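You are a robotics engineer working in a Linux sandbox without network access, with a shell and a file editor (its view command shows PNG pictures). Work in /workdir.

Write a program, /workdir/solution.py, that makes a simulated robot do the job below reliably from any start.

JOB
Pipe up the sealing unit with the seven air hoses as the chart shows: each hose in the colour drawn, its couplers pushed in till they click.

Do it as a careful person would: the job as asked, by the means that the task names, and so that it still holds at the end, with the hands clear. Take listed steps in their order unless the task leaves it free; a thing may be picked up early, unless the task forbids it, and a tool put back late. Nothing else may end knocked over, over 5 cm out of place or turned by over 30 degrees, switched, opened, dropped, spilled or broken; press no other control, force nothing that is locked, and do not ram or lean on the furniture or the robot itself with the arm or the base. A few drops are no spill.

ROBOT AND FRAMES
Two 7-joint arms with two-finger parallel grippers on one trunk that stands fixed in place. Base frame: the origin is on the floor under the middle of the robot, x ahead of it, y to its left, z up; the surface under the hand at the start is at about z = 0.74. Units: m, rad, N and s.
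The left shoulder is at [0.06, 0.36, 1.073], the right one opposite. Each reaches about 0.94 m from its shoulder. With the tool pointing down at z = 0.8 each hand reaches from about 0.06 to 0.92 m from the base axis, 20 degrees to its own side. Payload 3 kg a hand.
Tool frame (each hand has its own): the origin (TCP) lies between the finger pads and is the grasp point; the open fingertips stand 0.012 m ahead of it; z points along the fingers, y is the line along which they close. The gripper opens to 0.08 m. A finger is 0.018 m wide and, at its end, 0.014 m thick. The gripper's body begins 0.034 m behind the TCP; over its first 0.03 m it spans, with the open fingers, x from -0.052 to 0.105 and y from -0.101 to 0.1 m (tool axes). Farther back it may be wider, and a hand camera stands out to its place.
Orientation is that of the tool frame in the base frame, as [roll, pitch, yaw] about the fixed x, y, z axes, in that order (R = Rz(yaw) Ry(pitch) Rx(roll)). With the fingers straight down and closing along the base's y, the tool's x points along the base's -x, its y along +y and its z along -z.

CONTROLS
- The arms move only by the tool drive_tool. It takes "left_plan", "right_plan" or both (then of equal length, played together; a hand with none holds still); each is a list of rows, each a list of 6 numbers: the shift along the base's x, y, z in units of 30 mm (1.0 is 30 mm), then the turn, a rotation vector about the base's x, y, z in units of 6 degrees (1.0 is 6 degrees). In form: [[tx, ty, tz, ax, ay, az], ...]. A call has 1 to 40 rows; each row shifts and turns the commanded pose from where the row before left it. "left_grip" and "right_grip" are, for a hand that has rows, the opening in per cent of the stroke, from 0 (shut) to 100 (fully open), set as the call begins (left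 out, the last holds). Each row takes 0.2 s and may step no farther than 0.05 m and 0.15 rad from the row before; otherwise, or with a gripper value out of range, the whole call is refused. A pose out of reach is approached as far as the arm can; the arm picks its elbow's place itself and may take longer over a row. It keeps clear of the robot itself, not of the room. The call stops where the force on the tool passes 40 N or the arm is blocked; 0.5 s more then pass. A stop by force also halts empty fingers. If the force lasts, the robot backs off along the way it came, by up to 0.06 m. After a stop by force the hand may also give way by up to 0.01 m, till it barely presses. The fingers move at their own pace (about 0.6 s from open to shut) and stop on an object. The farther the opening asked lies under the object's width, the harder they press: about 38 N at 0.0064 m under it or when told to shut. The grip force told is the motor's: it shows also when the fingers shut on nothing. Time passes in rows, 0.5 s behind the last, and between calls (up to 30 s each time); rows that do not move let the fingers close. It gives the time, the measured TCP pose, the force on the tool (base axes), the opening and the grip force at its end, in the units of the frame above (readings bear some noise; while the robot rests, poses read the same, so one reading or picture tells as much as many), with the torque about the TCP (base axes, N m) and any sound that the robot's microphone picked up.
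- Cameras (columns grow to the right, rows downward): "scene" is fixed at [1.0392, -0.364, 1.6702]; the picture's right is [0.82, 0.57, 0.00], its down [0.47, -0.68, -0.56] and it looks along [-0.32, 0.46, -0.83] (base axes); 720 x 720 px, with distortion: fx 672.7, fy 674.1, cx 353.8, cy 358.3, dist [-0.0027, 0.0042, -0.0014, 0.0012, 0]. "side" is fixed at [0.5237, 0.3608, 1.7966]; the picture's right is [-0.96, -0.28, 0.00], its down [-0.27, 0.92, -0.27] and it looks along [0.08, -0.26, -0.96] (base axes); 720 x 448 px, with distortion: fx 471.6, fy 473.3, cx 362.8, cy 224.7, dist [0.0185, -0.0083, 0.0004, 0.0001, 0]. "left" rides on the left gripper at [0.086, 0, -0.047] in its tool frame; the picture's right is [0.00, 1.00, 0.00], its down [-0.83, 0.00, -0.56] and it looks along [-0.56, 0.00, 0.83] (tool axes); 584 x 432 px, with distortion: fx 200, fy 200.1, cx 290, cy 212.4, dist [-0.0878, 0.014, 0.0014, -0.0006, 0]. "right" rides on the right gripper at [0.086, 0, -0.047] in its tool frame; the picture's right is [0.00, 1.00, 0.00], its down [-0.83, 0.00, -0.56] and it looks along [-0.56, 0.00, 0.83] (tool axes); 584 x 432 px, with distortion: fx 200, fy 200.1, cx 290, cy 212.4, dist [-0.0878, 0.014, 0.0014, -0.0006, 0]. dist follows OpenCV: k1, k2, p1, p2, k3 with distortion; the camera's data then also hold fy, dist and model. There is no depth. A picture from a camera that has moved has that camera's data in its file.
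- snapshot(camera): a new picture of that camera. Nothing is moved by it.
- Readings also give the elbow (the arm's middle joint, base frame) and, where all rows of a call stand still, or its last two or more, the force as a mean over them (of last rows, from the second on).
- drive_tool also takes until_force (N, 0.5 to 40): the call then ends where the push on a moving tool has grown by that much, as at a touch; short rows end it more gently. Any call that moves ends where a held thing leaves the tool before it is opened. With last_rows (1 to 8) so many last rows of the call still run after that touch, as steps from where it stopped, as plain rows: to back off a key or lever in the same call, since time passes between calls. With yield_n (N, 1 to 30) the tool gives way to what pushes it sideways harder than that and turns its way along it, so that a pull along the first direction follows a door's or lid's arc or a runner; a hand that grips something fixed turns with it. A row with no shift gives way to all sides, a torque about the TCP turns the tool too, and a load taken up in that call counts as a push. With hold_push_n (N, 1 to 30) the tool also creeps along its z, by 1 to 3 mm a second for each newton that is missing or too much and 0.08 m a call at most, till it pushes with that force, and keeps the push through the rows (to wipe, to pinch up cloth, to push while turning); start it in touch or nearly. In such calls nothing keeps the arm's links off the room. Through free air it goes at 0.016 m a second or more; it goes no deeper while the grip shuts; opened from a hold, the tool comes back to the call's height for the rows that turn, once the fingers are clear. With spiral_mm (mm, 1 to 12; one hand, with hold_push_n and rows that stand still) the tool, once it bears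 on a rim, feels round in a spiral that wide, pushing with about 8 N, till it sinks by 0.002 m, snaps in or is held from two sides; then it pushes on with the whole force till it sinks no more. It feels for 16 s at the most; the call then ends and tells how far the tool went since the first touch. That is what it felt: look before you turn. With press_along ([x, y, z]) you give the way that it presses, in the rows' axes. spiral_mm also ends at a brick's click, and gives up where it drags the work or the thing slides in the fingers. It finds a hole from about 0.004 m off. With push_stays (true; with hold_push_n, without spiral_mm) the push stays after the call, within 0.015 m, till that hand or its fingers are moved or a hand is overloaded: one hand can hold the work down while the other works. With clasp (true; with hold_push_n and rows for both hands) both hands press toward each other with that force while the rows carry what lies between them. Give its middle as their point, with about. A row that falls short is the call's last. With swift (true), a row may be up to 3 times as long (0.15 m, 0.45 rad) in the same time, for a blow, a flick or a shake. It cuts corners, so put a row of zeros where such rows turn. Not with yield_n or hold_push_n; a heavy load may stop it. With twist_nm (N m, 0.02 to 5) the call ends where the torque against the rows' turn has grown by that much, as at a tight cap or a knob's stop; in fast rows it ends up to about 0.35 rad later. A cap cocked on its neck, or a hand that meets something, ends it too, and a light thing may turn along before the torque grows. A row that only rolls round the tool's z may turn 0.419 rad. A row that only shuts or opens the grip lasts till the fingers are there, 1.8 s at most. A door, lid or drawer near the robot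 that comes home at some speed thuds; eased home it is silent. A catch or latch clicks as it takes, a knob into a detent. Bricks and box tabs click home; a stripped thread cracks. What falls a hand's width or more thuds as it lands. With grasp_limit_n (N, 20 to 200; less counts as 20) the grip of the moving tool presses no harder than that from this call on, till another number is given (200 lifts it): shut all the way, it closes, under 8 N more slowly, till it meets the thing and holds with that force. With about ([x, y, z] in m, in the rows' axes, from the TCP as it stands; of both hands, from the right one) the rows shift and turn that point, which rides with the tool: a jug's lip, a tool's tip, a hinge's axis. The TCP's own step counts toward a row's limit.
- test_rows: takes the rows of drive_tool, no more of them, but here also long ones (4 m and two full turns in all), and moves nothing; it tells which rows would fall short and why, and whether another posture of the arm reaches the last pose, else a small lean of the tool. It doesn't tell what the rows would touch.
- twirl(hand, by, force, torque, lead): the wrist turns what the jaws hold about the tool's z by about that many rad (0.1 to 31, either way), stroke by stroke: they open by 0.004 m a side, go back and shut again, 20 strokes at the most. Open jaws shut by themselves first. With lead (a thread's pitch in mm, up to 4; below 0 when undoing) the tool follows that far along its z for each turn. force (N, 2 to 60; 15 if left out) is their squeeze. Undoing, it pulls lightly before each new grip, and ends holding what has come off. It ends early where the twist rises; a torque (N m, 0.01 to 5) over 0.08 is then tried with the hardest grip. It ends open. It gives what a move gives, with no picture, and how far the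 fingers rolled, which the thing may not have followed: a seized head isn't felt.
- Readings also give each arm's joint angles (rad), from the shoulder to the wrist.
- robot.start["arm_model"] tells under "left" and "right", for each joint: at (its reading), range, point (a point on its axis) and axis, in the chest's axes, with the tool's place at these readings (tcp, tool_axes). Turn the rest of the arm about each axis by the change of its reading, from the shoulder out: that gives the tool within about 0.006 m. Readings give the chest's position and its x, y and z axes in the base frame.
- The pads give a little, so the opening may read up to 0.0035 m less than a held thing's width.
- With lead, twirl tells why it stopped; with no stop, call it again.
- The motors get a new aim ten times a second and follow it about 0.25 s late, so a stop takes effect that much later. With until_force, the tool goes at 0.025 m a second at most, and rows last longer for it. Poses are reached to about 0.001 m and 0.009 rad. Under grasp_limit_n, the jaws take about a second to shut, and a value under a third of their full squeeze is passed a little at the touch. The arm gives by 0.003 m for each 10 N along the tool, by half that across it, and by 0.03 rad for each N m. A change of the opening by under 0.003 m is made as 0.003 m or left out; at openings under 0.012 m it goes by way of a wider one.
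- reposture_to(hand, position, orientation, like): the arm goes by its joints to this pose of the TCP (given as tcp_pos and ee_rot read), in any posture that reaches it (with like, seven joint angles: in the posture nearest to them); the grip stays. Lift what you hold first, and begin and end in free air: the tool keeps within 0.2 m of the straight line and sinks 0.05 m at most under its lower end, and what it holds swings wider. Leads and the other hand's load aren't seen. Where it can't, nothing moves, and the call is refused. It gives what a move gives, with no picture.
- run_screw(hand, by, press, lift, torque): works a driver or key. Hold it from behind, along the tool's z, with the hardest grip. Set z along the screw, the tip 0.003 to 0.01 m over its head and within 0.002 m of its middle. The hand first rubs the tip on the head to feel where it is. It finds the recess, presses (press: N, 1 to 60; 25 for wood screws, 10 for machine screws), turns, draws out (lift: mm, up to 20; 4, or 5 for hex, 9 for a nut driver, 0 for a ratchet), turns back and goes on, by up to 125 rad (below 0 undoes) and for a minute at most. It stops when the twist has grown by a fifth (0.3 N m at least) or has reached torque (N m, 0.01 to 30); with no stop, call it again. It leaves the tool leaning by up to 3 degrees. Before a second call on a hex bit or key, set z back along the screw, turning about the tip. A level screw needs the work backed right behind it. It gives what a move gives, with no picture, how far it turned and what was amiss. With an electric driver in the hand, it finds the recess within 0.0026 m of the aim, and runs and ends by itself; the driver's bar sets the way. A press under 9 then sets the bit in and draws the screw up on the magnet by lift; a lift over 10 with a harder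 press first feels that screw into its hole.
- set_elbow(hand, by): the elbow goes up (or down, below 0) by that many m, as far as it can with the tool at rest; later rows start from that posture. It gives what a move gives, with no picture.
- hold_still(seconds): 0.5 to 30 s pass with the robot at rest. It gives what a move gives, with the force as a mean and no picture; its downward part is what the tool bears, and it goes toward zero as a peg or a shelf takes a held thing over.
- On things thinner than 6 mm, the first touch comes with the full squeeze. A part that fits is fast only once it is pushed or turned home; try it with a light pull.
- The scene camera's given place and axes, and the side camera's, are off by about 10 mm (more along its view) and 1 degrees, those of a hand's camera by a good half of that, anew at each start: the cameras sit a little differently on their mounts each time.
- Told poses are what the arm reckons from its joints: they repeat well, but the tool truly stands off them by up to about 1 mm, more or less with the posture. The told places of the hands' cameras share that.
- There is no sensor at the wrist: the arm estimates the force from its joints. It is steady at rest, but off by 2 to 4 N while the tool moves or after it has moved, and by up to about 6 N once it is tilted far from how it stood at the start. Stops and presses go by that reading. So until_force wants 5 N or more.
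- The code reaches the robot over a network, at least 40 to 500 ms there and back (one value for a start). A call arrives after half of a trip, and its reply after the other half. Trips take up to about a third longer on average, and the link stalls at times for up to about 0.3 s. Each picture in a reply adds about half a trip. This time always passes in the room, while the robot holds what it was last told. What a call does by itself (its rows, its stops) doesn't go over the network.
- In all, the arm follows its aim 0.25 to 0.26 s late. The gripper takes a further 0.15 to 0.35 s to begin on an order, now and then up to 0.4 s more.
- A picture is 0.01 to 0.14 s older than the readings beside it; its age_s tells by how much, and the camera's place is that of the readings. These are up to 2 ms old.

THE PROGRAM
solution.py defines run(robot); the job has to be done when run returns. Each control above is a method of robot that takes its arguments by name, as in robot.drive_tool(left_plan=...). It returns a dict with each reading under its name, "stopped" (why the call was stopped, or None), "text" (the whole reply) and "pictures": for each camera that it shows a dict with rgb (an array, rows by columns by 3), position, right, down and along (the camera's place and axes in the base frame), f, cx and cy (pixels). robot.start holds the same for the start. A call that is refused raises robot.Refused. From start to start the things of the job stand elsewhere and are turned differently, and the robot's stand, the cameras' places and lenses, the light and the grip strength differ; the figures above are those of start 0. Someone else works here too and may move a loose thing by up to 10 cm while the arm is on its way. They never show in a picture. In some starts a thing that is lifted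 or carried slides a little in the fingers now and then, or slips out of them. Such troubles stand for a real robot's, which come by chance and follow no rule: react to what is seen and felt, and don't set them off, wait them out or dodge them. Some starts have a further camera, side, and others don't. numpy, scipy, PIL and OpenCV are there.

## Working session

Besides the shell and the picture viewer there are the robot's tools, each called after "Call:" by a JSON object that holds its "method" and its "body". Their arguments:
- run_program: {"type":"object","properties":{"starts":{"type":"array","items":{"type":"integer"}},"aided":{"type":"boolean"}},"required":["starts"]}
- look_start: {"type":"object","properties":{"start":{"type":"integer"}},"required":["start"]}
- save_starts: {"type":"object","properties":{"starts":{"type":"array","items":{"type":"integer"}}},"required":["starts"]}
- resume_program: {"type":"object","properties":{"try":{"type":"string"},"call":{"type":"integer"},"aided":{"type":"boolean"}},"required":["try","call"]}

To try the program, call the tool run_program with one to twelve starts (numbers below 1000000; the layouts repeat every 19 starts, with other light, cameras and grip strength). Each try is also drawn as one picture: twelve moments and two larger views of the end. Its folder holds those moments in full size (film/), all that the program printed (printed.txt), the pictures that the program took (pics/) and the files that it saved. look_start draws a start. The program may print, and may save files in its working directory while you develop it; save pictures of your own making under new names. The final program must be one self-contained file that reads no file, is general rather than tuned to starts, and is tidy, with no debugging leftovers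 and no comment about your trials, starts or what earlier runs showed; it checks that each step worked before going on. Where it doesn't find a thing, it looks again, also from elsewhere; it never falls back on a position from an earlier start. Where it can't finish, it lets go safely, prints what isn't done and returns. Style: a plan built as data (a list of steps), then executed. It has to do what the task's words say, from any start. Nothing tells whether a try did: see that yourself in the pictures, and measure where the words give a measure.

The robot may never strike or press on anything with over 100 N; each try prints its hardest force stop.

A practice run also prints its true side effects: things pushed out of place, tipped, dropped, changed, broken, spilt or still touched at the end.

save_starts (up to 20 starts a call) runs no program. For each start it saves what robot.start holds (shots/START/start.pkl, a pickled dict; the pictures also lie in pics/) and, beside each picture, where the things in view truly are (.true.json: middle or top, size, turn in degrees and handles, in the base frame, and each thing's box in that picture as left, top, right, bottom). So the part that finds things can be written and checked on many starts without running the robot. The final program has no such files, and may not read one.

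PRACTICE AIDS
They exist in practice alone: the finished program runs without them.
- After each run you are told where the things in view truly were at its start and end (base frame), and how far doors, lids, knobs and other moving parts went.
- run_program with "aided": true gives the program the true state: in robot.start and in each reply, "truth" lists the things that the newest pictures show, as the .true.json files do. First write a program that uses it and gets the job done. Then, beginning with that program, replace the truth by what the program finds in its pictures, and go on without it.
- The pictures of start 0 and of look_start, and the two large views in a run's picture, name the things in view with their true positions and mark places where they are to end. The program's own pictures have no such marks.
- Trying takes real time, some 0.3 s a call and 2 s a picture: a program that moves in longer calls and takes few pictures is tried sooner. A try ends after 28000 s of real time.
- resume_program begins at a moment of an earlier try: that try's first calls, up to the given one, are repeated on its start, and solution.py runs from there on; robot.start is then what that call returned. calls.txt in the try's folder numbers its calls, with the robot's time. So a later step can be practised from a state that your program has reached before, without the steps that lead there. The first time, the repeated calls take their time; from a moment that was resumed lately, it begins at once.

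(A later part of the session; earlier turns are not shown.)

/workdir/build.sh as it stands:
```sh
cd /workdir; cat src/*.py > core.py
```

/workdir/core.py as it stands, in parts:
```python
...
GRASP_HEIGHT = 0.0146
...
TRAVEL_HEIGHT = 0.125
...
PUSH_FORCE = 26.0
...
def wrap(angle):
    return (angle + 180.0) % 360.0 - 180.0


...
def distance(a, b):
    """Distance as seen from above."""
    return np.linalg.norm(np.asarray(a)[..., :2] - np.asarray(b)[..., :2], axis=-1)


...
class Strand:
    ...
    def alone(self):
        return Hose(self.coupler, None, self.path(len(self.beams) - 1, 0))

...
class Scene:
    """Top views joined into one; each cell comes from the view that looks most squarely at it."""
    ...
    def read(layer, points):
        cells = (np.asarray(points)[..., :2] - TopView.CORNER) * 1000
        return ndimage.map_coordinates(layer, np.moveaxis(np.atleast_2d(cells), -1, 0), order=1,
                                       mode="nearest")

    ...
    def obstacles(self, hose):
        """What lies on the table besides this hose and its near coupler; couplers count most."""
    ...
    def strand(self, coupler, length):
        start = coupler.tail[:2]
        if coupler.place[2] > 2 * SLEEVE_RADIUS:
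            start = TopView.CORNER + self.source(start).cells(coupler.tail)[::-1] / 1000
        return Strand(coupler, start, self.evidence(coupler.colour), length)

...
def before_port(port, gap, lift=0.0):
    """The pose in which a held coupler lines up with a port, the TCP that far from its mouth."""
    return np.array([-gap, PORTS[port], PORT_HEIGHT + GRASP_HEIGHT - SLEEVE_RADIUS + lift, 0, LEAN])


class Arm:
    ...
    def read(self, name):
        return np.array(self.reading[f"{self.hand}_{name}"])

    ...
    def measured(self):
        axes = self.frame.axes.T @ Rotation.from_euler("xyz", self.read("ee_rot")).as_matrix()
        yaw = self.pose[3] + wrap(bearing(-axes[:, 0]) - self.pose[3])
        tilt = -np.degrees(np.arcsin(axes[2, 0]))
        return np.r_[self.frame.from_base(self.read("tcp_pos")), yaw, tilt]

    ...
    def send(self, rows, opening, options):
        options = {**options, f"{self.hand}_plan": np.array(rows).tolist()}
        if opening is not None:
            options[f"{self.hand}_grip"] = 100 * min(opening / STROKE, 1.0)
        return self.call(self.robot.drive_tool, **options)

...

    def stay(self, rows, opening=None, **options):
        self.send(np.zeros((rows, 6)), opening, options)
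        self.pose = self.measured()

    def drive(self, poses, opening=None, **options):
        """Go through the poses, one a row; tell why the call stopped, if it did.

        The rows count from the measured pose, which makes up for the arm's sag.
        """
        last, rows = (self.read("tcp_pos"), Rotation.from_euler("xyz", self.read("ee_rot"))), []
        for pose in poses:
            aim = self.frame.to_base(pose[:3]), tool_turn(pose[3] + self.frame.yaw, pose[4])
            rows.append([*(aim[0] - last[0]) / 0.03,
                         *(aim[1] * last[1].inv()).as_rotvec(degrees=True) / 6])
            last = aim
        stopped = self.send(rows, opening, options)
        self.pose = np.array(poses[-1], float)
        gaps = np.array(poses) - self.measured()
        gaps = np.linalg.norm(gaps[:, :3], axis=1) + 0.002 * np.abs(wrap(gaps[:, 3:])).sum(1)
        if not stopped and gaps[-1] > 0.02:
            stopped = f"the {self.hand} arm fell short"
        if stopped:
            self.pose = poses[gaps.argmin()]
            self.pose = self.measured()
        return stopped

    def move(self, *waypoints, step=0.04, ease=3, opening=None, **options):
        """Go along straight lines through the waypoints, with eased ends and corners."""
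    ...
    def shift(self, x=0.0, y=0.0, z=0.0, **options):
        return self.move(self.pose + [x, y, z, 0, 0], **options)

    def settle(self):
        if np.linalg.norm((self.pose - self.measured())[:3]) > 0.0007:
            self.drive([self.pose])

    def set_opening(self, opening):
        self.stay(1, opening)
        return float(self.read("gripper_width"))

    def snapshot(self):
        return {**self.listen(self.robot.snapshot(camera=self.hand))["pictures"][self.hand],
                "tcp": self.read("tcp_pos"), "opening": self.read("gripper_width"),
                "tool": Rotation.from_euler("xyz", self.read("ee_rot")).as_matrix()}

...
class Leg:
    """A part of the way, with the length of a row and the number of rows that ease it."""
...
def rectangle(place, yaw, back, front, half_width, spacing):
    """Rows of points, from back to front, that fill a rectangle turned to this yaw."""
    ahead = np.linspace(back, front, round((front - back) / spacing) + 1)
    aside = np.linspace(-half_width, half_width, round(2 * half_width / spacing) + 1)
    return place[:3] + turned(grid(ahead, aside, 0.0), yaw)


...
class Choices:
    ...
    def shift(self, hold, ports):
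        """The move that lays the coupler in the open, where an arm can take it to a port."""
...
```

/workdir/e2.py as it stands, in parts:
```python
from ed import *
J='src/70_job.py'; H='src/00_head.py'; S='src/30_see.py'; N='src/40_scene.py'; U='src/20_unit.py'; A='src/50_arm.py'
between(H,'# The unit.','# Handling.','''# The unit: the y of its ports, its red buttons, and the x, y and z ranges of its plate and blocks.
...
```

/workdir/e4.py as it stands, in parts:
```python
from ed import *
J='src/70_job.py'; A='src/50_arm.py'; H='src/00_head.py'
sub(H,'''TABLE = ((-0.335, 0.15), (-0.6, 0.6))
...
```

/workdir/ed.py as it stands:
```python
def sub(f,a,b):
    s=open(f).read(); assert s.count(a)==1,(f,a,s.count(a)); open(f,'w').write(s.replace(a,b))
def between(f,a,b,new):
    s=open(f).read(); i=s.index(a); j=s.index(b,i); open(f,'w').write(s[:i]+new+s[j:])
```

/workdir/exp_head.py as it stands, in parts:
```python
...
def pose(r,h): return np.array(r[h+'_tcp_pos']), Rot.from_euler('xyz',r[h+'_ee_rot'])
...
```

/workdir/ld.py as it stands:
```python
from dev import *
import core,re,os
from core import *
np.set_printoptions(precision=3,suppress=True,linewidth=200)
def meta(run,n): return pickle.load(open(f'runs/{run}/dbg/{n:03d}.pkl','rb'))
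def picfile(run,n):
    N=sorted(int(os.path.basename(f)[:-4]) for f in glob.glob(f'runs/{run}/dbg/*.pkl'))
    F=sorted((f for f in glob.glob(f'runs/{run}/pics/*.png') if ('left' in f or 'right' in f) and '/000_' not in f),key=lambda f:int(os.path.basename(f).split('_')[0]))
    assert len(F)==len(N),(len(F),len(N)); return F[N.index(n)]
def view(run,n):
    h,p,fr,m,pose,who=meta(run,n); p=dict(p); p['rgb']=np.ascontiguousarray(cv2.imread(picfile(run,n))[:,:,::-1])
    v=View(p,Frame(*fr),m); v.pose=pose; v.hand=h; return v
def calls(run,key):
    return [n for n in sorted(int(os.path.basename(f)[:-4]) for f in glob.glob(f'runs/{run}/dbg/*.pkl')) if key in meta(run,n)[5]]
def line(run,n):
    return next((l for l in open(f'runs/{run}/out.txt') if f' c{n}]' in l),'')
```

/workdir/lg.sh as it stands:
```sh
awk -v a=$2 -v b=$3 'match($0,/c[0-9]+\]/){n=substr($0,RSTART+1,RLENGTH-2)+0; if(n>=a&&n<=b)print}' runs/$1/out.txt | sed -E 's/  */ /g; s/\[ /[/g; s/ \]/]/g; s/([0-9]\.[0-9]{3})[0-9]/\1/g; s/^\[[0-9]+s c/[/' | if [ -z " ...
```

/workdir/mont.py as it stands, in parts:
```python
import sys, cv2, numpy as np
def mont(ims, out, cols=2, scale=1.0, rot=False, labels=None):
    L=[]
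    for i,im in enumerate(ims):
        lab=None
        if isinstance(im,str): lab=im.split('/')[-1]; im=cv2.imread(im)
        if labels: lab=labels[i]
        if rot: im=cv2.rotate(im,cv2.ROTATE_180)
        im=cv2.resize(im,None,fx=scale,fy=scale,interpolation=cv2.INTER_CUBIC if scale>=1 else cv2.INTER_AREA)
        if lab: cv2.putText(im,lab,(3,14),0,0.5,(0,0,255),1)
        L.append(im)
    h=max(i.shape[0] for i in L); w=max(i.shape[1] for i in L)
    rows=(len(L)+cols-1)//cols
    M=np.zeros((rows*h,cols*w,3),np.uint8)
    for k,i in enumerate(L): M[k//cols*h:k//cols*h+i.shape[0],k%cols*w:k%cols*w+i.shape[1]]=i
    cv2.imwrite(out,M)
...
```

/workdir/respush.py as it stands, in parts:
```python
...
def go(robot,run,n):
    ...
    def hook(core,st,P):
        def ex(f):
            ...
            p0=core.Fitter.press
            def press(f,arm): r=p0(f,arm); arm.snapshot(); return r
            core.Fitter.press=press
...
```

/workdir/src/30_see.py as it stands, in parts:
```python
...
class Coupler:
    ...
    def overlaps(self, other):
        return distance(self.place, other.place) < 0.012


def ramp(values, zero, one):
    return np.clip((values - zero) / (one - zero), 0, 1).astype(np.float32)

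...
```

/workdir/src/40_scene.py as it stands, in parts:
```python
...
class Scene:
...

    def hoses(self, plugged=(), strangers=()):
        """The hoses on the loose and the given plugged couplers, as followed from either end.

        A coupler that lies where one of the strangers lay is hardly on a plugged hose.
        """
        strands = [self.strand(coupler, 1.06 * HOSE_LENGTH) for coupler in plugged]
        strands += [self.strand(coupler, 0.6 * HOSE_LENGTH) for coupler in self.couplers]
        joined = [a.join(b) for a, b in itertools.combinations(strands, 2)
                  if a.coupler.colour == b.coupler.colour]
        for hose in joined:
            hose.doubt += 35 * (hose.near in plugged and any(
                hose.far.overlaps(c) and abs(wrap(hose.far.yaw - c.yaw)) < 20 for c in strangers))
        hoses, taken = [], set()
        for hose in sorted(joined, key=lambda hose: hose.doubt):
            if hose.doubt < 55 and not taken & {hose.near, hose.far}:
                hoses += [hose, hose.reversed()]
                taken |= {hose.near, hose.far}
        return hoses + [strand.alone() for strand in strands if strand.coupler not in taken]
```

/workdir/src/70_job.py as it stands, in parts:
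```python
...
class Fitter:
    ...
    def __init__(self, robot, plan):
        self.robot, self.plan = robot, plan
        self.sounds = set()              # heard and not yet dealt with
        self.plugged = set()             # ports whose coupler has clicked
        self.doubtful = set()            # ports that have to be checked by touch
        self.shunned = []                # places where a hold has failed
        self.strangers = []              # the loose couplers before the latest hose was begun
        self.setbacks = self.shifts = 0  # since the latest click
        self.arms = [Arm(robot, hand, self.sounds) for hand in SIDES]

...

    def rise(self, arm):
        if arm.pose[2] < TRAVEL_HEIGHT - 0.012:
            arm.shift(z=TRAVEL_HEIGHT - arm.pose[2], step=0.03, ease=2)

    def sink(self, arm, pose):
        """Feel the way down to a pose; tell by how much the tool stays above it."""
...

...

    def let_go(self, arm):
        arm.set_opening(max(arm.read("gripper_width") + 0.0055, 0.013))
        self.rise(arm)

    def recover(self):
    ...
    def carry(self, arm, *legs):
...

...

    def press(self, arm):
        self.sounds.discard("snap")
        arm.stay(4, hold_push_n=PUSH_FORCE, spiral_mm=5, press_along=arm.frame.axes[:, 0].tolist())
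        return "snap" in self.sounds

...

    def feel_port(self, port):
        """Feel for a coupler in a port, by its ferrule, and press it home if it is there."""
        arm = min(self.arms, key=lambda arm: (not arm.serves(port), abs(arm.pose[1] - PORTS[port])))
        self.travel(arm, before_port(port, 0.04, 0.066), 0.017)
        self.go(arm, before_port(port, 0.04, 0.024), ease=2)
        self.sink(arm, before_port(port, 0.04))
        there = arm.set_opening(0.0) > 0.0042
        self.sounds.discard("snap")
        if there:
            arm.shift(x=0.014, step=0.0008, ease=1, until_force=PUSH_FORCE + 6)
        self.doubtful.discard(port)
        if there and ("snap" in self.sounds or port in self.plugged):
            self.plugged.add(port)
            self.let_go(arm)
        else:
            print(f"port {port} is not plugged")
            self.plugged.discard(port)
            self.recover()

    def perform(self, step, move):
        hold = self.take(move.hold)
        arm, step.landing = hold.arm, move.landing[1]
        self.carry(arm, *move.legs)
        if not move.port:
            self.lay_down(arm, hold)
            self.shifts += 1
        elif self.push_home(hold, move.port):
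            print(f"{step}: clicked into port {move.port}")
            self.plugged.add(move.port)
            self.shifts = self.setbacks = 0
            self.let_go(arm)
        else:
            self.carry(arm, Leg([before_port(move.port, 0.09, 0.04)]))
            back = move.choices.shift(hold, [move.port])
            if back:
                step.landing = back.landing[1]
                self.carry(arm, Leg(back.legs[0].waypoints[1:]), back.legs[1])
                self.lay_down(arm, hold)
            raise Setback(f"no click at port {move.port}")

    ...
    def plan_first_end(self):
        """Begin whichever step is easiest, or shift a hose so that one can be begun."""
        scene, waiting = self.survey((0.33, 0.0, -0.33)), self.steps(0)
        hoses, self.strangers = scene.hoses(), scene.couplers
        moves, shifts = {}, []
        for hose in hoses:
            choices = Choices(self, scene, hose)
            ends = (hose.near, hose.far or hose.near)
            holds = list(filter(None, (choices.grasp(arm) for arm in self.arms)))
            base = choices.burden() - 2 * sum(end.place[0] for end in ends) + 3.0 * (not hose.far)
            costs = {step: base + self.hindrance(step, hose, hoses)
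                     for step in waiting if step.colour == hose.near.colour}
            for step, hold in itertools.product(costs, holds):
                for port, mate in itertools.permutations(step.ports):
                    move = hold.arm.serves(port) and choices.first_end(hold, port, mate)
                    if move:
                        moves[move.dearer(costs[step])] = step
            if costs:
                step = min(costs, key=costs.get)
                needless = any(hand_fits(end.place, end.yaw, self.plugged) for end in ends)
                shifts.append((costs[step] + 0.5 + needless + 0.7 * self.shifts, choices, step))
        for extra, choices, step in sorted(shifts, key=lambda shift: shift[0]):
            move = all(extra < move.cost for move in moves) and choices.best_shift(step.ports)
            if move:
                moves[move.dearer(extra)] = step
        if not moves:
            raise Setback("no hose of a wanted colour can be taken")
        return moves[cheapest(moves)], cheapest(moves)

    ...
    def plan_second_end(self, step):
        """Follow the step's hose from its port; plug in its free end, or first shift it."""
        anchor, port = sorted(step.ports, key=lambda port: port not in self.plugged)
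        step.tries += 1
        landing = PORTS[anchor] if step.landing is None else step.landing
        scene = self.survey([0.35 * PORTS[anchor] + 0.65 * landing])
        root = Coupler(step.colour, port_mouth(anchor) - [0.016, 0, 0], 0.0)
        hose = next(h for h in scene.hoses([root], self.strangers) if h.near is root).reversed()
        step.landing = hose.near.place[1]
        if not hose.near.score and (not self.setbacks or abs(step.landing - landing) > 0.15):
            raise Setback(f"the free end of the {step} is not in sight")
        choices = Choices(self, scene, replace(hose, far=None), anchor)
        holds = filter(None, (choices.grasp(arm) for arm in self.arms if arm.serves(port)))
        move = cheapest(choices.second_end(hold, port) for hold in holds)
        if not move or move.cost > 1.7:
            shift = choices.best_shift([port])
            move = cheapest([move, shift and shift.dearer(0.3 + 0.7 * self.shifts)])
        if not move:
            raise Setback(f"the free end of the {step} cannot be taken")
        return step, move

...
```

```bash
cd /workdir && python3 - <<'E'
from ed import *
between('src/70_job.py','    def press(','    def feel_port(','''    def press(self, arm, rise=0.0, **options):
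        """Push into the unit while the hand rises by so much, and tell whether it clicked."""
        self.sounds.discard("snap")
        arm.send(np.tile([0, 0, rise / 0.03 / 4, 0, 0, 0], (4, 1)), None, dict(
            hold_push_n=PUSH_FORCE, press_along=arm.frame.axes[:, 0].tolist(), **options))
        arm.pose = arm.measured()
        return "snap" in self.sounds

    def push_home(self, hold, port):
        """Push the held coupler into a port, and tell whether it clicked.

        One that sits askew in the fingers jams. It is then rocked level about its tip: upward if
        the hand had to sink to find the hole, else downward.
        """
        arm, lift = hold.arm, hold.pose[2] - GRASP_HEIGHT + 0.0004
        ready = before_port(port, 0.034, lift)
        self.carry(arm, Leg([before_port(port, 0.044, lift + 0.003), ready], 0.015, 2))
        arm.settle()
        self.doubtful.add(port)
        clicked = self.press(arm, spiral_mm=5)
        rise = 0.004 if arm.pose[2] < ready[2] - 0.002 else -0.004
        clicked = clicked or any(self.press(arm, rise) for _ in range(5))
        if not clicked:
            self.carry(arm, Leg([arm.pose - [0.02, 0, 0, 0, 0]], 0.004, 1))
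        self.doubtful.discard(port)
        return clicked

''')
sub('respush.py','def press(f,arm): r=p0(f,arm)','def press(f,arm,*a,**k): r=p0(f,arm,*a,**k)')
E
sh build.sh
```

```text
(no output)
```

Call:
{"method": "resume_program", "body": {"try": "023_start80", "call": 92}}

```text
start 80: the program ran to its end; ended at 246 s after 12 calls; force stops 0; side effects: none; picture: runs/026_start80/film.png
truly, at the start (base frame, m): black air hose middle [0.369, 0.477, 0.744]; black coupler middle [0.387, 0.349, 0.747], turned -170.0 degrees; black coupler middle [0.428, 0.369, 0.747], turned -158.0 degrees; blue air hose middle [0.443, -0.218, 0.743]; blue coupler middle [0.39, -0.103, 0.747], turned 157.0 degrees; blue coupler middle [0.433, -0.091, 0.747], turned 164.0 degrees; black air hose middle [0.545, 0.44, 0.743]; black coupler middle [0.576, 0.317, 0.747], turned 30.0 degrees; black coupler middle [0.617, 0.335, 0.747], turned -176.0 degrees; blue air hose middle [0.44, 0.441, 0.743]; blue coupler middle [0.483, 0.323, 0.747], turned -164.0 degrees; blue coupler middle [0.522, 0.345, 0.747], turned -164.0 degrees; yellow air hose middle [0.455, 0.114, 0.743]; yellow coupler middle [0.367, 0.204, 0.747], turned 160.0 degrees; yellow coupler middle [0.404, 0.23, 0.747], turned -172.0 degrees; black air hose middle [0.496, -0.341, 0.744]
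truly, at the end (base frame, m): black air hose middle [0.369, 0.477, 0.744]; black coupler middle [0.387, 0.349, 0.747], turned -170.0 degrees; black coupler middle [0.428, 0.369, 0.747], turned -158.0 degrees; blue air hose middle [0.525, -0.066, 0.767]; blue coupler middle [0.647, -0.095, 0.781], turned 95.0 degrees; blue coupler middle [0.648, -0.04, 0.782], turned -88.0 degrees; black air hose middle [0.529, 0.171, 0.768]; black coupler middle [0.648, 0.195, 0.782], turned -84.0 degrees; black coupler middle [0.648, 0.14, 0.782], turned 90.0 degrees; blue air hose middle [0.44, 0.441, 0.743]; blue coupler middle [0.483, 0.323, 0.747], turned -164.0 degrees; blue coupler middle [0.522, 0.345, 0.747], turned -166.0 degrees; yellow air hose middle [0.455, 0.114, 0.743]; yellow coupler middle [0.367, 0.204, 0.747], turned 165.0 degrees; yellow coupler middle [0.404, 0.23, 0.747], turned -172.0 degrees; black air hose middle [0.391, -0.294, 0.743]
clicked True
aborted
plugged 0
```

Call:
{"method": "resume_program", "body": {"try": "023_start63", "call": 552}}

```text
start 63: the program ran to its end; ended at 1464 s after 13 calls; force stops 1, the hardest at 40 N; side effects: none; picture: runs/027_start63/film.png
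truly, at the start (base frame, m): black air hose middle [0.485, 0.323, 0.743]; black coupler middle [0.449, 0.201, 0.747], turned -1.0 degrees; black coupler middle [0.494, 0.196, 0.747], turned 153.0 degrees; blue air hose middle [0.479, -0.369, 0.743]; blue coupler middle [0.474, -0.257, 0.747], turned -173.0 degrees; blue coupler middle [0.518, -0.245, 0.747], turned 55.0 degrees; black air hose middle [0.715, 0.272, 0.743]; black coupler middle [0.621, 0.186, 0.747], turned -33.0 degrees; black coupler middle [0.656, 0.159, 0.747], turned 119.0 degrees; blue air hose middle [0.631, 0.123, 0.743]; blue coupler middle [0.634, 0.04, 0.747], turned 40.0 degrees; blue coupler middle [0.67, 0.013, 0.747], turned 133.0 degrees; yellow air hose middle [0.472, -0.097, 0.743]; yellow coupler middle [0.458, 0.028, 0.747], turned 123.0 degrees; yellow coupler middle [0.503, 0.025, 0.747], turned 150.0 degrees; black air hose middle [0.553, -0.522, 0.744]
truly, at the end (base frame, m): black air hose middle [0.582, 0.013, 0.762]; black coupler middle [0.698, 0.045, 0.782], turned -89.0 degrees; black coupler middle [0.697, -0.01, 0.781], turned -124.0 degrees; blue air hose middle [0.596, -0.173, 0.767]; blue coupler middle [0.698, -0.245, 0.782], turned -100.0 degrees; blue coupler middle [0.698, -0.189, 0.782], turned -85.0 degrees; black air hose middle [0.608, 0.029, 0.773]; black coupler middle [0.698, 0.135, 0.782], turned -86.0 degrees; black coupler middle [0.697, -0.069, 0.782], turned 86.0 degrees; blue air hose middle [0.617, 0.046, 0.771]; blue coupler middle [0.698, 0.17, 0.782], turned 90.0 degrees; blue coupler middle [0.698, -0.1, 0.782], turned -90.0 degrees; yellow air hose middle [0.587, -0.248, 0.778]; yellow coupler middle [0.698, -0.35, 0.782], turned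 -89.0 degrees; yellow coupler middle [0.697, -0.131, 0.782], turned -71.0 degrees; black air hose middle [0.588, -0.236, 0.77]
clicked True
aborted
plugged 0
```

```bash
cd /workdir; for r in $(ls runs | tail -2); do echo $r; sh lg.sh $r 0 99; done
```

```text
026_start80
[1] . r ELB [-0.060 -0.145 0.087 0.312 10.084] F [0.5 0.9 -0.4] w 0.012 34.2  right hand out of reach, approached as far as the arm can: row 1
[2] . r 5 [-0.034 -0.145 0.051 0.197 9.969] F [0.1 1.1 0.8] w 0.012 33.6  
[3] . r 4 [-0.024 -0.145 0.046 0.827 8.479] F [-1.2 -0.2 -1.2] w 0.012 33.8  the right tool went since the first touch: [0.003, -0.000, -0.005] | stopped in row 4 (right hand): it sank and bears again, or is he
[5] . r 4 [-0.023 -0.145 0.047 0.942 7.620] F [-22.7 -2.8 0.7] w 0.012 34.2  
[7] . r 4 [-0.023 -0.145 0.047 1.057 7.104] F [-23.1 -2. -6.7] w 0.012 34.1  
[9] . r 4 [-0.018 -0.145 0.049 1.057 7.104] F [-11.8 0.5 -11.3] w 0.012 34.0  heard: snap
[11] . r 1 [-0.018 -0.145 0.049 1.057 6.990] F [0.8 -0.1 2.] w 0.018 0.0  
[12] . r 4 [-0.011 -0.145 0.133 0.942 8.365] F [-0.6 1. 0.6] w 0.018 0.1  
[12] ABORTED
[12] END 0 cpu 0.11

027_start63
[1] . l 5 [-0.034 0.270 0.049 -0.069 9.797] F [0.1 -2.1 0.5] w 0.013 37.6  
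[2] . l 4 [-0.023 0.270 0.042 -0.069 8.307] F [-2.1 -2.1 0.4] w 0.013 37.8  the left tool went since the first touch: [0.002, 0.000, -0.006] | stopped in row 4 (left hand): it sank and bears again, or is held f
[4] . l 4 [-0.022 0.270 0.043 -0.069 7.505] F [-23.2 0.7 -0.2] w 0.013 37.9  
[6] . l 4 [-0.021 0.270 0.043 -0.184 6.990] F [-24.3 -0.4 -4.5] w 0.013 38.4  
[8] . l 4 [-0.019 0.27 0.044 -0.184 6.760] F [-19.5 -0.9 -10.1] w 0.013 37.9  
[10] . l 4 [-0.015 0.269 0.046 -0.184 6.589] F [-23.7 -1.1 -13.] w 0.013 37.7  heard: snap
[12] . l 1 [-0.015 0.269 0.046 -0.069 6.589] F [-0.1 -2. -0.5] w 0.019 0.0  
[13] . l 4 [-0.010 0.269 0.082 -0.069 7.792] F [0.5 -0.5 -0.5] w 0.019 0.1  stopped in row 4 (left hand): the force on the tool passed its limit at 40 N (the readings are from after the stop); the commanded
[13] ABORTED
[13] END 0 cpu 0.14
```

```bash
cd /workdir && python3 - <<'E'
from ed import *
sub('src/70_job.py','''        rise = 0.004 if arm.pose[2] < ready[2] - 0.002 else -0.004
        clicked = clicked or any(self.press(arm, rise) for _ in range(5))
        if not clicked:
''','''        if not clicked:
            rise = 0.004 if arm.pose[2] < ready[2] - 0.002 else -0.004
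            clicked = any(self.press(arm, rise) for _ in range(5))
            arm.stay(8, yield_n=3)
        if not clicked:
''')
E
sh build.sh
```

```text
(no output)
```

Call:
{"method": "resume_program", "body": {"try": "023_start63", "call": 552}}

```text
start 63: the program ran to its end; ended at 1466 s after 14 calls; force stops 1, the hardest at 40 N; side effects: none; picture: runs/028_start63/film.png
truly, at the start (base frame, m): black air hose middle [0.485, 0.323, 0.743]; black coupler middle [0.449, 0.201, 0.747], turned -1.0 degrees; black coupler middle [0.494, 0.196, 0.747], turned 153.0 degrees; blue air hose middle [0.479, -0.369, 0.743]; blue coupler middle [0.474, -0.257, 0.747], turned -173.0 degrees; blue coupler middle [0.518, -0.245, 0.747], turned 55.0 degrees; black air hose middle [0.715, 0.272, 0.743]; black coupler middle [0.621, 0.186, 0.747], turned -33.0 degrees; black coupler middle [0.656, 0.159, 0.747], turned 119.0 degrees; blue air hose middle [0.631, 0.123, 0.743]; blue coupler middle [0.634, 0.04, 0.747], turned 40.0 degrees; blue coupler middle [0.67, 0.013, 0.747], turned 133.0 degrees; yellow air hose middle [0.472, -0.097, 0.743]; yellow coupler middle [0.458, 0.028, 0.747], turned 123.0 degrees; yellow coupler middle [0.503, 0.025, 0.747], turned 150.0 degrees; black air hose middle [0.553, -0.522, 0.744]
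truly, at the end (base frame, m): black air hose middle [0.582, 0.013, 0.762]; black coupler middle [0.698, 0.045, 0.782], turned -89.0 degrees; black coupler middle [0.697, -0.01, 0.781], turned -124.0 degrees; blue air hose middle [0.596, -0.173, 0.767]; blue coupler middle [0.698, -0.245, 0.782], turned -100.0 degrees; blue coupler middle [0.698, -0.189, 0.782], turned -85.0 degrees; black air hose middle [0.608, 0.029, 0.773]; black coupler middle [0.698, 0.135, 0.782], turned -86.0 degrees; black coupler middle [0.697, -0.069, 0.782], turned 86.0 degrees; blue air hose middle [0.617, 0.046, 0.771]; blue coupler middle [0.698, 0.171, 0.782], turned 89.0 degrees; blue coupler middle [0.698, -0.1, 0.782], turned -90.0 degrees; yellow air hose middle [0.587, -0.248, 0.778]; yellow coupler middle [0.698, -0.35, 0.782], turned -89.0 degrees; yellow coupler middle [0.697, -0.131, 0.782], turned -71.0 degrees; black air hose middle [0.588, -0.236, 0.77]
clicked True
aborted
plugged 0
```

```bash
cd /workdir; for r in $(ls runs | tail -1); do echo $r; sh lg.sh $r 0 99; done
```

```text
028_start63
[1] . l 5 [-0.034 0.270 0.049 -0.069 9.683] F [0.2 -2. -0.2] w 0.013 38.0  
[2] . l 4 [-0.022 0.270 0.041 -1.559 8.709] F [-2.1 -1.4 0.5] w 0.013 38.1  the left tool went since the first touch: [0.002, 0.000, -0.006] | stopped in row 4 (left hand): it sank and bears again, or is held f
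[4] . l 4 [-0.022 0.270 0.042 -1.674 7.792] F [-24.7 1.4 0.5] w 0.013 38.0  
[6] . l 4 [-0.021 0.270 0.042 -1.674 7.505] F [-24.9 0.8 -4.7] w 0.013 38.4  
[8] . l 4 [-0.020 0.270 0.043 -1.674 7.104] F [-21.3 0.5 -10.8] w 0.013 38.0  
[10] . l 4 [-0.014 0.270 0.046 -1.444 6.990] F [-24.5 0.5 -11.6] w 0.013 37.7  heard: snap
[12] . l 8 [-0.014 0.270 0.046 -1.444 6.990] F [-24.4 0.5 -11.7] w 0.013 38.0  
[13] . l 1 [-0.014 0.270 0.046 -1.387 7.104] F [0.8 -0.9 -1.] w 0.018 0.1  
[14] . l 4 [-0.010 0.270 0.078 -1.043 7.391] F [1.1 -1.1 0.4] w 0.018 0.0  stopped in row 4 (left hand): the force on the tool passed its limit at 40 N (the readings are from after the stop); the commanded
[14] ABORTED
[14] END 0 cpu 0.14
```

```bash
cd /workdir && python3 - <<'E'
from ed import *
sub('src/70_job.py','''            arm.stay(8, yield_n=3)
''','''            arm.relax()
''')
between('src/70_job.py','    def press(','    def push_home(','')
sub('src/70_job.py','self.press(arm, spiral_mm=5)','arm.press(spiral_mm=5)')
sub('src/70_job.py','self.press(arm, rise)','arm.press(rise)')
between('src/50_arm.py','    def stay(','    def drive(','''    def nudge(self, shift, rows=1, opening=None, **options):
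        """Shift the tool's aim along the base's axes."""
        self.send([[*np.divide(shift, 0.03 * rows), 0, 0, 0]] * rows, opening, options)
        self.pose = self.measured()

    def press(self, rise=0.0, **options):
        """Push toward the unit while the aim rises by so much; tell whether something clicked."""
        self.sounds.discard("snap")
        self.nudge([0, 0, rise], 4, hold_push_n=PUSH_FORCE,
                   press_along=self.frame.axes[:, 0].tolist(), **options)
        return "snap" in self.sounds

    def relax(self):
        """Give way until the tool hardly pushes."""
        for _ in range(4):
            if np.linalg.norm(self.read("ft_force")) > 5:
                self.nudge(0.0002 * self.read("ft_force"))

''')
sub('src/50_arm.py','self.stay(1, opening)','self.nudge([0, 0, 0], opening=opening)')
between('respush.py','            p0=core','            print(','')
E
sh build.sh; grep -n "stay(" core.py
```

```text
(no output)
```

Call:
{"method": "resume_program", "body": {"try": "023_start63", "call": 552}}

```text
start 63: the program ran to its end; ended at 1466 s after 12 calls; force stops 0; side effects: none; picture: runs/029_start63/film.png
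truly, at the start (base frame, m): black air hose middle [0.485, 0.323, 0.743]; black coupler middle [0.449, 0.201, 0.747], turned -1.0 degrees; black coupler middle [0.494, 0.196, 0.747], turned 153.0 degrees; blue air hose middle [0.479, -0.369, 0.743]; blue coupler middle [0.474, -0.257, 0.747], turned -173.0 degrees; blue coupler middle [0.518, -0.245, 0.747], turned 55.0 degrees; black air hose middle [0.715, 0.272, 0.743]; black coupler middle [0.621, 0.186, 0.747], turned -33.0 degrees; black coupler middle [0.656, 0.159, 0.747], turned 119.0 degrees; blue air hose middle [0.631, 0.123, 0.743]; blue coupler middle [0.634, 0.04, 0.747], turned 40.0 degrees; blue coupler middle [0.67, 0.013, 0.747], turned 133.0 degrees; yellow air hose middle [0.472, -0.097, 0.743]; yellow coupler middle [0.458, 0.028, 0.747], turned 123.0 degrees; yellow coupler middle [0.503, 0.025, 0.747], turned 150.0 degrees; black air hose middle [0.553, -0.522, 0.744]
truly, at the end (base frame, m): black air hose middle [0.582, 0.013, 0.762]; black coupler middle [0.698, 0.045, 0.782], turned -89.0 degrees; black coupler middle [0.697, -0.01, 0.781], turned -124.0 degrees; blue air hose middle [0.596, -0.173, 0.767]; blue coupler middle [0.698, -0.245, 0.782], turned -100.0 degrees; blue coupler middle [0.698, -0.189, 0.782], turned -85.0 degrees; black air hose middle [0.608, 0.029, 0.773]; black coupler middle [0.698, 0.135, 0.782], turned -86.0 degrees; black coupler middle [0.697, -0.069, 0.782], turned 86.0 degrees; blue air hose middle [0.617, 0.046, 0.771]; blue coupler middle [0.698, 0.171, 0.782], turned 89.0 degrees; blue coupler middle [0.698, -0.1, 0.782], turned -90.0 degrees; yellow air hose middle [0.587, -0.248, 0.778]; yellow coupler middle [0.698, -0.35, 0.782], turned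 -89.0 degrees; yellow coupler middle [0.697, -0.131, 0.782], turned -71.0 degrees; black air hose middle [0.588, -0.236, 0.77]
clicked True
aborted
plugged 0
```

Call:
{"method": "resume_program", "body": {"try": "023_start63", "call": 467}}

```text
start 63: the program ran to its end; ended at 1184 s after 4 calls; force stops 0; side effects: none; picture: runs/030_start63/film.png
truly, at the start (base frame, m): black air hose middle [0.485, 0.323, 0.743]; black coupler middle [0.449, 0.201, 0.747], turned -1.0 degrees; black coupler middle [0.494, 0.196, 0.747], turned 153.0 degrees; blue air hose middle [0.479, -0.369, 0.743]; blue coupler middle [0.474, -0.257, 0.747], turned -173.0 degrees; blue coupler middle [0.518, -0.245, 0.747], turned 55.0 degrees; black air hose middle [0.715, 0.272, 0.743]; black coupler middle [0.621, 0.186, 0.747], turned -33.0 degrees; black coupler middle [0.656, 0.159, 0.747], turned 119.0 degrees; blue air hose middle [0.631, 0.123, 0.743]; blue coupler middle [0.634, 0.04, 0.747], turned 40.0 degrees; blue coupler middle [0.67, 0.013, 0.747], turned 133.0 degrees; yellow air hose middle [0.472, -0.097, 0.743]; yellow coupler middle [0.458, 0.028, 0.747], turned 123.0 degrees; yellow coupler middle [0.503, 0.025, 0.747], turned 150.0 degrees; black air hose middle [0.553, -0.522, 0.744]
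truly, at the end (base frame, m): black air hose middle [0.58, 0.01, 0.763]; black coupler middle [0.698, 0.045, 0.782], turned -90.0 degrees; black coupler middle [0.697, -0.009, 0.781], turned -128.0 degrees; blue air hose middle [0.597, -0.172, 0.767]; blue coupler middle [0.698, -0.245, 0.782], turned -100.0 degrees; blue coupler middle [0.698, -0.189, 0.782], turned -85.0 degrees; black air hose middle [0.603, 0.028, 0.774]; black coupler middle [0.698, 0.135, 0.782], turned -87.0 degrees; black coupler middle [0.698, -0.07, 0.783], turned 82.0 degrees; blue air hose middle [0.517, 0.245, 0.743]; blue coupler middle [0.513, 0.154, 0.747], turned 131.0 degrees; blue coupler middle [0.532, 0.145, 0.747], turned -51.0 degrees; yellow air hose middle [0.587, -0.246, 0.778]; yellow coupler middle [0.698, -0.35, 0.782], turned -89.0 degrees; yellow coupler middle [0.698, -0.13, 0.782], turned 98.0 degrees; black air hose middle [0.589, -0.236, 0.769]
clicked True
aborted
plugged 0
```

```bash
cd /workdir; for r in $(ls runs | tail -2); do echo $r; sh lg.sh $r 0 99; done
```

```text
029_start63
[1] . l 5 [-0.034 0.270 0.049 -0.069 9.683] F [0.2 -2. -0.2] w 0.013 38.0  
[2] . l 4 [-0.023 0.270 0.042 -1.387 8.651] F [-2.5 -0.5 1.5] w 0.012 38.1  the left tool went since the first touch: [0.002, 0.000, -0.006] | stopped in row 4 (left hand): it sank and bears again, or is held f
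[3] . l 4 [-0.022 0.270 0.042 -1.502 7.734] F [-23.6 1.8 1.1] w 0.012 37.8  
[4] . l 4 [-0.021 0.270 0.042 -1.444 7.276] F [-25. 1. -3.8] w 0.012 38.2  
[5] . l 4 [-0.020 0.270 0.044 -1.502 6.990] F [-20.2 0.5 -10.4] w 0.013 38.2  
[6] . l 4 [-0.015 0.270 0.046 -1.387 6.875] F [-24.5 0.3 -10.6] w 0.013 38.4  heard: snap
[7] . l 1 [-0.015 0.270 0.046 -1.387 7.276] F [-11.2 -1.5 -11.9] w 0.013 38.2  
[8] . l 1 [-0.015 0.270 0.046 -1.387 7.620] F [-6.8 -1.7 -9.5] w 0.013 38.8  
[9] . l 1 [-0.015 0.270 0.046 -1.272 7.792] F [-5.1 -0.8 -7.1] w 0.013 38.0  
[10] . l 1 [-0.015 0.270 0.046 -1.272 8.021] F [-3.7 -1.4 -5.7] w 0.013 37.5  
[11] . l 1 [-0.015 0.270 0.046 -1.272 7.906] F [0.5 -1.2 0.1] w 0.019 0.0  
[12] . l 4 [-0.013 0.270 0.128 -1.272 8.594] F [2.4 -1.6 -0.4] w 0.019 0.1  
[12] ABORTED
[12] END 0 cpu 0.08

030_start63
[1] . l 5 [-0.034 0.030 0.049 0.227 10.026] F [-0.1 -2.1 0.5] w 0.013 38.0  
[2] . l 4 [-0.016 0.03 0.049 0.227 8.422] F [-1.4 -0.3 0.5] w 0.013 37.6  the left tool went since the first touch: [0.007, -0.000, 0.000] | heard: snap | stopped in row 4 (left hand): it sank and bears again, 
[3] . l 1 [-0.016 0.029 0.049 0.227 8.422] F [0.7 -2. 0.] w 0.018 0.1  
[4] . l 4 [-0.015 0.029 0.124 0.284 8.193] F [0.4 -1.6 -0.8] w 0.018 0.1  
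[4] ABORTED
[4] END 0 cpu 0.04
```

```bash
cd /workdir && python3 - <<'E'
from ed import *
f='src/70_job.py'
sub(f,'''    def rise(self, arm):
        if arm.pose[2] < TRAVEL_HEIGHT - 0.012:
            arm.shift(z=TRAVEL_HEIGHT - arm.pose[2], step=0.03, ease=2)
''','''    def rise(self, arm, back=0.0):
        if arm.pose[2] < TRAVEL_HEIGHT - 0.012:
            arm.shift(x=-back, z=TRAVEL_HEIGHT - arm.pose[2], step=0.03, ease=2)
''')
sub(f,'''    def let_go(self, arm):
        arm.set_opening(max(arm.read("gripper_width") + 0.0055, 0.013))
        self.rise(arm)
''','''    def let_go(self, arm, back=0.0):
        arm.set_opening(max(arm.read("gripper_width") + 0.0055, 0.013))
        self.rise(arm, back)
''')
sub(f,'''            self.plugged.add(port)
            self.let_go(arm)
''','''            self.plugged.add(port)
            self.let_go(arm, 0.015)
''')
sub(f,'''            self.shifts = self.setbacks = 0
            self.let_go(arm)
''','''            self.shifts = self.setbacks = 0
            self.let_go(arm, 0.015)
''')
sub('respush.py',"            print(",'''            if n==138:
                p=np.array([-.16,0.0,h['g'][2],0,10]); a.move(p+[0,0,.06,0,0],p+[0,0,.02,0,0]); f.sink(a,p); a.set_opening(.02)
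                a.move(p+[-0.0014,0,0.001,0,12],ease=2); a.set_opening(0); a.move(p+[0,0,.06,0,0],core.before_port(h['port'],.06,.04)); a.snapshot()
            print(''')
E
sh build.sh
```

```text
(no output)
```

Call:
{"method": "resume_program", "body": {"try": "023_start73", "call": 138}}

```text
start 73: the program ran to its end; ended at 390 s after 18 calls; force stops 0; side effects: none; picture: runs/031_start73/film.png
truly, at the start (base frame, m): black air hose middle [0.433, 0.284, 0.743]; black coupler middle [0.463, 0.198, 0.747], turned -13.0 degrees; black coupler middle [0.505, 0.185, 0.747], turned 153.0 degrees; blue air hose middle [0.478, -0.178, 0.743]; blue coupler middle [0.458, -0.061, 0.747], turned -172.0 degrees; blue coupler middle [0.501, -0.05, 0.747], turned 61.0 degrees; black air hose middle [0.607, 0.327, 0.743]; black coupler middle [0.566, 0.207, 0.747], turned -3.0 degrees; black coupler middle [0.61, 0.2, 0.747], turned 151.0 degrees; blue air hose middle [0.47, 0.423, 0.743]; blue coupler middle [0.441, 0.3, 0.747], turned 11.0 degrees; blue coupler middle [0.486, 0.298, 0.747], turned 151.0 degrees; yellow air hose middle [0.405, 0.033, 0.743]; yellow coupler middle [0.362, 0.152, 0.747], turned 123.0 degrees; yellow coupler middle [0.407, 0.16, 0.747], turned 152.0 degrees; black air hose middle [0.54, -0.169, 0.743]
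truly, at the end (base frame, m): black air hose middle [0.433, 0.284, 0.743]; black coupler middle [0.463, 0.198, 0.747], turned -13.0 degrees; black coupler middle [0.505, 0.185, 0.747], turned 153.0 degrees; blue air hose middle [0.529, -0.076, 0.761]; blue coupler middle [0.648, -0.095, 0.782], turned -89.0 degrees; blue coupler middle [0.648, -0.04, 0.783], turned 172.0 degrees; black air hose middle [0.607, 0.327, 0.743]; black coupler middle [0.566, 0.207, 0.747], turned -3.0 degrees; black coupler middle [0.61, 0.2, 0.747], turned 151.0 degrees; blue air hose middle [0.47, 0.423, 0.743]; blue coupler middle [0.441, 0.3, 0.747], turned 11.0 degrees; blue coupler middle [0.486, 0.298, 0.747], turned 151.0 degrees; yellow air hose middle [0.482, -0.039, 0.762]; yellow coupler middle [0.45, -0.207, 0.747], turned -175.0 degrees; yellow coupler middle [0.648, 0.02, 0.782], turned -89.0 degrees; black air hose middle [0.531, -0.071, 0.77]
clicked True
aborted
plugged 0
```

```bash
cd /workdir; for r in $(ls runs | tail -1); do echo $r; sh lg.sh $r 0 99; done
```

```text
031_start73
[1] . r 6 [-0.160 0. 0.035 -0.000 10.026] F [-1.4 -1.1 1.3] w 0.012 35.3  
[2] . r 8 [-0.160 -0.000 0.014 -0.000 10.026] F [-1. -0.2 -0.8] w 0.012 34.5  
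[3] . r 1 [-0.160 -0.000 0.014 -0.297 10.026] F [-2. -1.6 -0.4] w 0.019 0.4  
[4] . r 3 [-0.161 0.000 0.015 0.228 21.887] F [0.3 -2.7 -1.5] w 0.019 0.2  
[5] . r 1 [-0.160 0.000 0.015 0.228 22.001] F [0.2 -3.1 -1.6] w 0.012 31.1  
[6] . r 7 [-0.060 -0.030 0.089 -0.125 9.797] F [0.1 -0.9 -1.] w 0.012 31.7  
[8] . r 5 [-0.033 -0.030 0.051 -0.125 9.912] F [-1.2 0.2 0.1] w 0.012 31.9  
[9] . r 1 [-0.034 -0.029 0.049 -0.000 10.198] F [-0.5 -0.4 -0.4] w 0.012 32.0  
[10] . r 4 [-0.022 -0.030 0.064 1.202 7.276] F [-4.9 -1.8 0.5] w 0.013 31.4  the right tool went since the first touch: [0.005, -0.001, 0.014] | stopped in row 4 (right hand): it sank and bears again, or is hel
[11] . r 4 [-0.020 -0.029 0.064 1.317 6.703] F [-24.2 -7. 13.] w 0.013 31.6  
[12] . r 4 [-0.019 -0.029 0.062 1.202 6.703] F [-25.5 -9.5 15.2] w 0.013 32.4  
[13] . r 4 [-0.017 -0.03 0.055 1.202 6.818] F [-21.9 -5.4 11.1] w 0.013 32.8  
[14] . r 4 [-0.011 -0.030 0.051 1.202 6.932] F [-19.5 -4.9 10.5] w 0.013 32.0  heard: snap
[15] . r 1 [-0.011 -0.030 0.051 1.317 6.932] F [-6.7 0.9 3.7] w 0.013 32.3  
[16] . r 1 [-0.011 -0.030 0.051 1.317 6.932] F [-1.8 2.2 0.3] w 0.013 32.3  
[17] . r 1 [-0.011 -0.030 0.050 1.431 6.990] F [-1.9 3. 1.1] w 0.018 0.1  
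[18] . r 4 [-0.011 -0.032 0.124 1.317 6.990] F [-0.9 -0.7 -2.] w 0.019 0.1  
[18] ABORTED
[18] END 0 cpu 0.14
```

```bash
cd /workdir && python3 - <<'E'
from ed import *
f='src/70_job.py'
sub(f,'''            rise = 0.004 if arm.pose[2] < ready[2] - 0.002 else -0.004
            clicked = any(arm.press(rise) for _ in range(5))
''','''            way = 1 if arm.pose[2] < ready[2] - 0.002 else -1
            clicked = any(arm.press(0.004 * way) for _ in range(7)
                          if way * (arm.pose[2] - ready[2]) < 0.006)
''')
sub(f,'''        self.strangers = []              # the loose couplers before the latest hose was begun
''','''        self.loose = []                  # the loose hoses before the latest one was begun
''')
sub(f,'''        hoses, self.strangers = scene.hoses(), scene.couplers
''','''        hoses = self.loose = scene.hoses(self.loose)
''')
sub(f,'scene.hoses([root], self.strangers)','scene.hoses(self.loose, [root])')
f='src/40_scene.py'
between(f,'    def hoses(self','        strands = [','''    def hoses(self, earlier, plugged=()):
        """The hoses on the loose and the given plugged couplers, as followed from either end.

        A coupler that has not moved since the earlier hoses were seen is hardly on a plugged hose,
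        and between two such couplers the earlier course counts where the present one is unclear.
        """
''')
between(f,'        for hose in joined:\n','        hoses, taken','''        for hose, old in itertools.product(joined, earlier):
            if hose.far.matches(old.near) and hose.near in plugged:
                hose.doubt += 35
            elif hose.near.matches(old.near) and old.far and hose.far.matches(old.far):
                if hose.doubt > old.doubt + 6:
                    hose.path, hose.doubt = old.path, old.doubt
''')
sub('src/30_see.py','''        return distance(self.place, other.place) < 0.012
''','''        return distance(self.place, other.place) < 0.012

    def matches(self, other):
        return self.overlaps(other) and abs(wrap(self.yaw - other.yaw)) < 20
''')
E
sh build.sh; sh lg.sh 023_start53 254 264; python3 - <<'E'
from ld import *
from mont import mont
R='023_start53'
N=[n for n in calls(R,'') if 252<n<266]; print([(n,meta(R,n)[5]) for n in N])
mont([picfile(R,n) for n in N[:2]],'v/a.jpg',2,1.3,True,[str(n) for n in N])
E
```

```text
[254] . r 6 [-0.135 -0.329 0.219 0.234 -11.974] F [-0.4 -1.4 -1.] w 0.079 0.0  
[255] MOVE l black A2 0 cost 2.15 hold 1.36 None [-0.224 0.096 -90.5] -> [-0.222 0.01]
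[256] . r 6 [-0.199 -0.5 0.270 -0.051 -0.229] F [-0.3 -2.4 0.4] w 0.079 0.1  
[257] . l 15 [-0.224 0.065 0.115 -90.309 10.084] F [0. 0.5 2.2] w 0.023 0.1  
[259] . l 5 [-0.222 0.095 0.043 -89.736 10.084] F [-1.4 -1.2 1.3] w 0.023 0.1  
[260] . l 10 [-0.224 0.096 0.015 -89.736 10.084] F [-1.1 -0.9 3.3] w 0.023 0.0  
[261] . l 1 [-0.224 0.096 0.015 -89.736 10.084] F [-0.4 -1.7 3.4] w 0.013 44.2  
[262] . l 16 [-0.173 0.106 0.230 -43.155 10.714] F [-0.5 -1.7 3.1] w 0.013 44.1  heard: pop, pop | stopped in row 11 (left hand): the force on the tool passed its limit at 41 N (the readings are from after the 
[262] trying again: stopped in row 11 (left hand): the force on the tool passed its limit at 41 N (the readings are from after the stop); the commanded pose is now the measured one
[263] . l 7 [-0.173 0.105 0.036 -43.441 9.683] F [-0.3 -0.9 2.1] w 0.013 43.6  
[264] . l 1 [-0.173 0.106 0.036 -43.326 9.683] F [-0.3 -0.9 2.2] w 0.018 0.2  

[(255, 'look/views'), (258, 'look/check_hold')]
```

View /workdir/v/a.jpg

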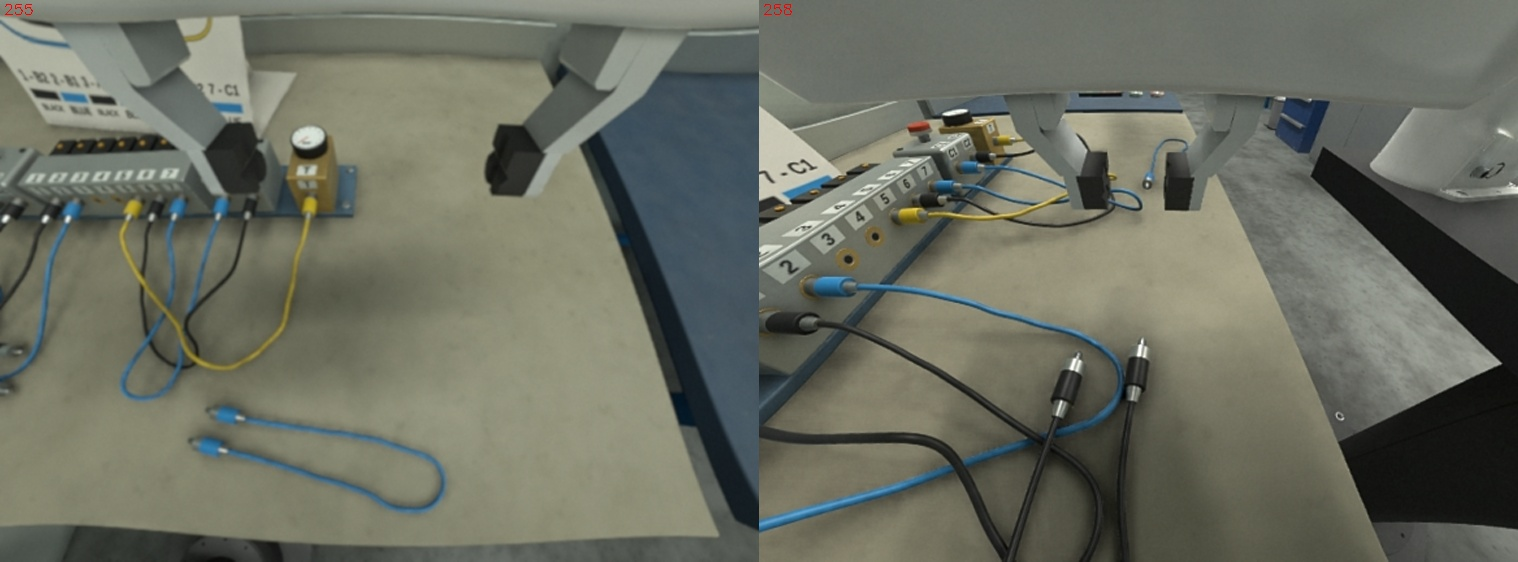

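```bash
cd /workdir && cat > t20.py <<'E'
from ld import *
from mont import mont
import types, multiprocessing as mp
def one(a):
    R,n=a; cv2.setNumThreads(1)
    L=open(f'runs/{R}/out.txt').read().split('\n'); mv=None; g=None
    for l in L:
        m=re.search(r' c(\d+)\]',l)
        if not m: continue
        c=int(m[1])
        if c<n and 'MOVE' in l: mv=l
        m=re.search(r'\. (\w) 1 \[(.*?)\] .* w (\S+) (\S+)',l)
        if n<c<n+8 and m and g is None: g=np.array(m[2].split(),float)
    if g is None or ' None ' not in mv: return None
    v=view(R,n); sc=Scene([v],.25); c=min(sc.couplers,key=lambda c:distance(c.place,g))
    ob=sc.obstacles(sc.strand(c,.06).alone()); op=.022+.00022*abs(wrap(g[3]-c.yaw))
    met=lambda b,f,h: Scene.read(ob,rectangle(g,g[3],b,f,h,.0015))
    return R,n,25*met(-.01,.013,op/2+.016).mean(),[met(-.01,.012,op/2+e).clip(0,1).max(1).mean() for e in (0,.003)]
J=[(d[5:],n) for d in sorted(glob.glob('runs/023_*')+glob.glob('runs/017_*')) for n in calls(d[5:],'check_hold')]
with mp.Pool(4) as p: O=[o for o in p.map(one,J) if o]
print(len(O))
O=[o for o in O if o[3][1]>.05 or o[2]>.3]
for o in O: print(o[0],o[1],round(o[2],2),np.round(o[3],2))
mont([cv2.imread(picfile(o[0],o[1]))[60:240,200:380] for o in O],'v/a.jpg',6,1.4,True,[f'{o[0][9:]}/{o[1]}' for o in O])
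E
nproc; python3 t20.py
```

```text
2
235
017_start38 293 1.21 [0.12 0.12]
017_start39 132 1.89 [0.28 0.34]
017_start44 316 1.48 [0.21 0.26]
017_start45 242 0.15 [0.09 0.11]
017_start45 276 0.27 [0.02 0.21]
023_start53 180 1.34 [0.2 0.2]
023_start53 258 0.97 [0.51 0.54]
023_start60 257 1.74 [0. 0.]
023_start63 389 1.92 [0.23 0.31]
023_start80 87 1.56 [0.46 0.65]
```

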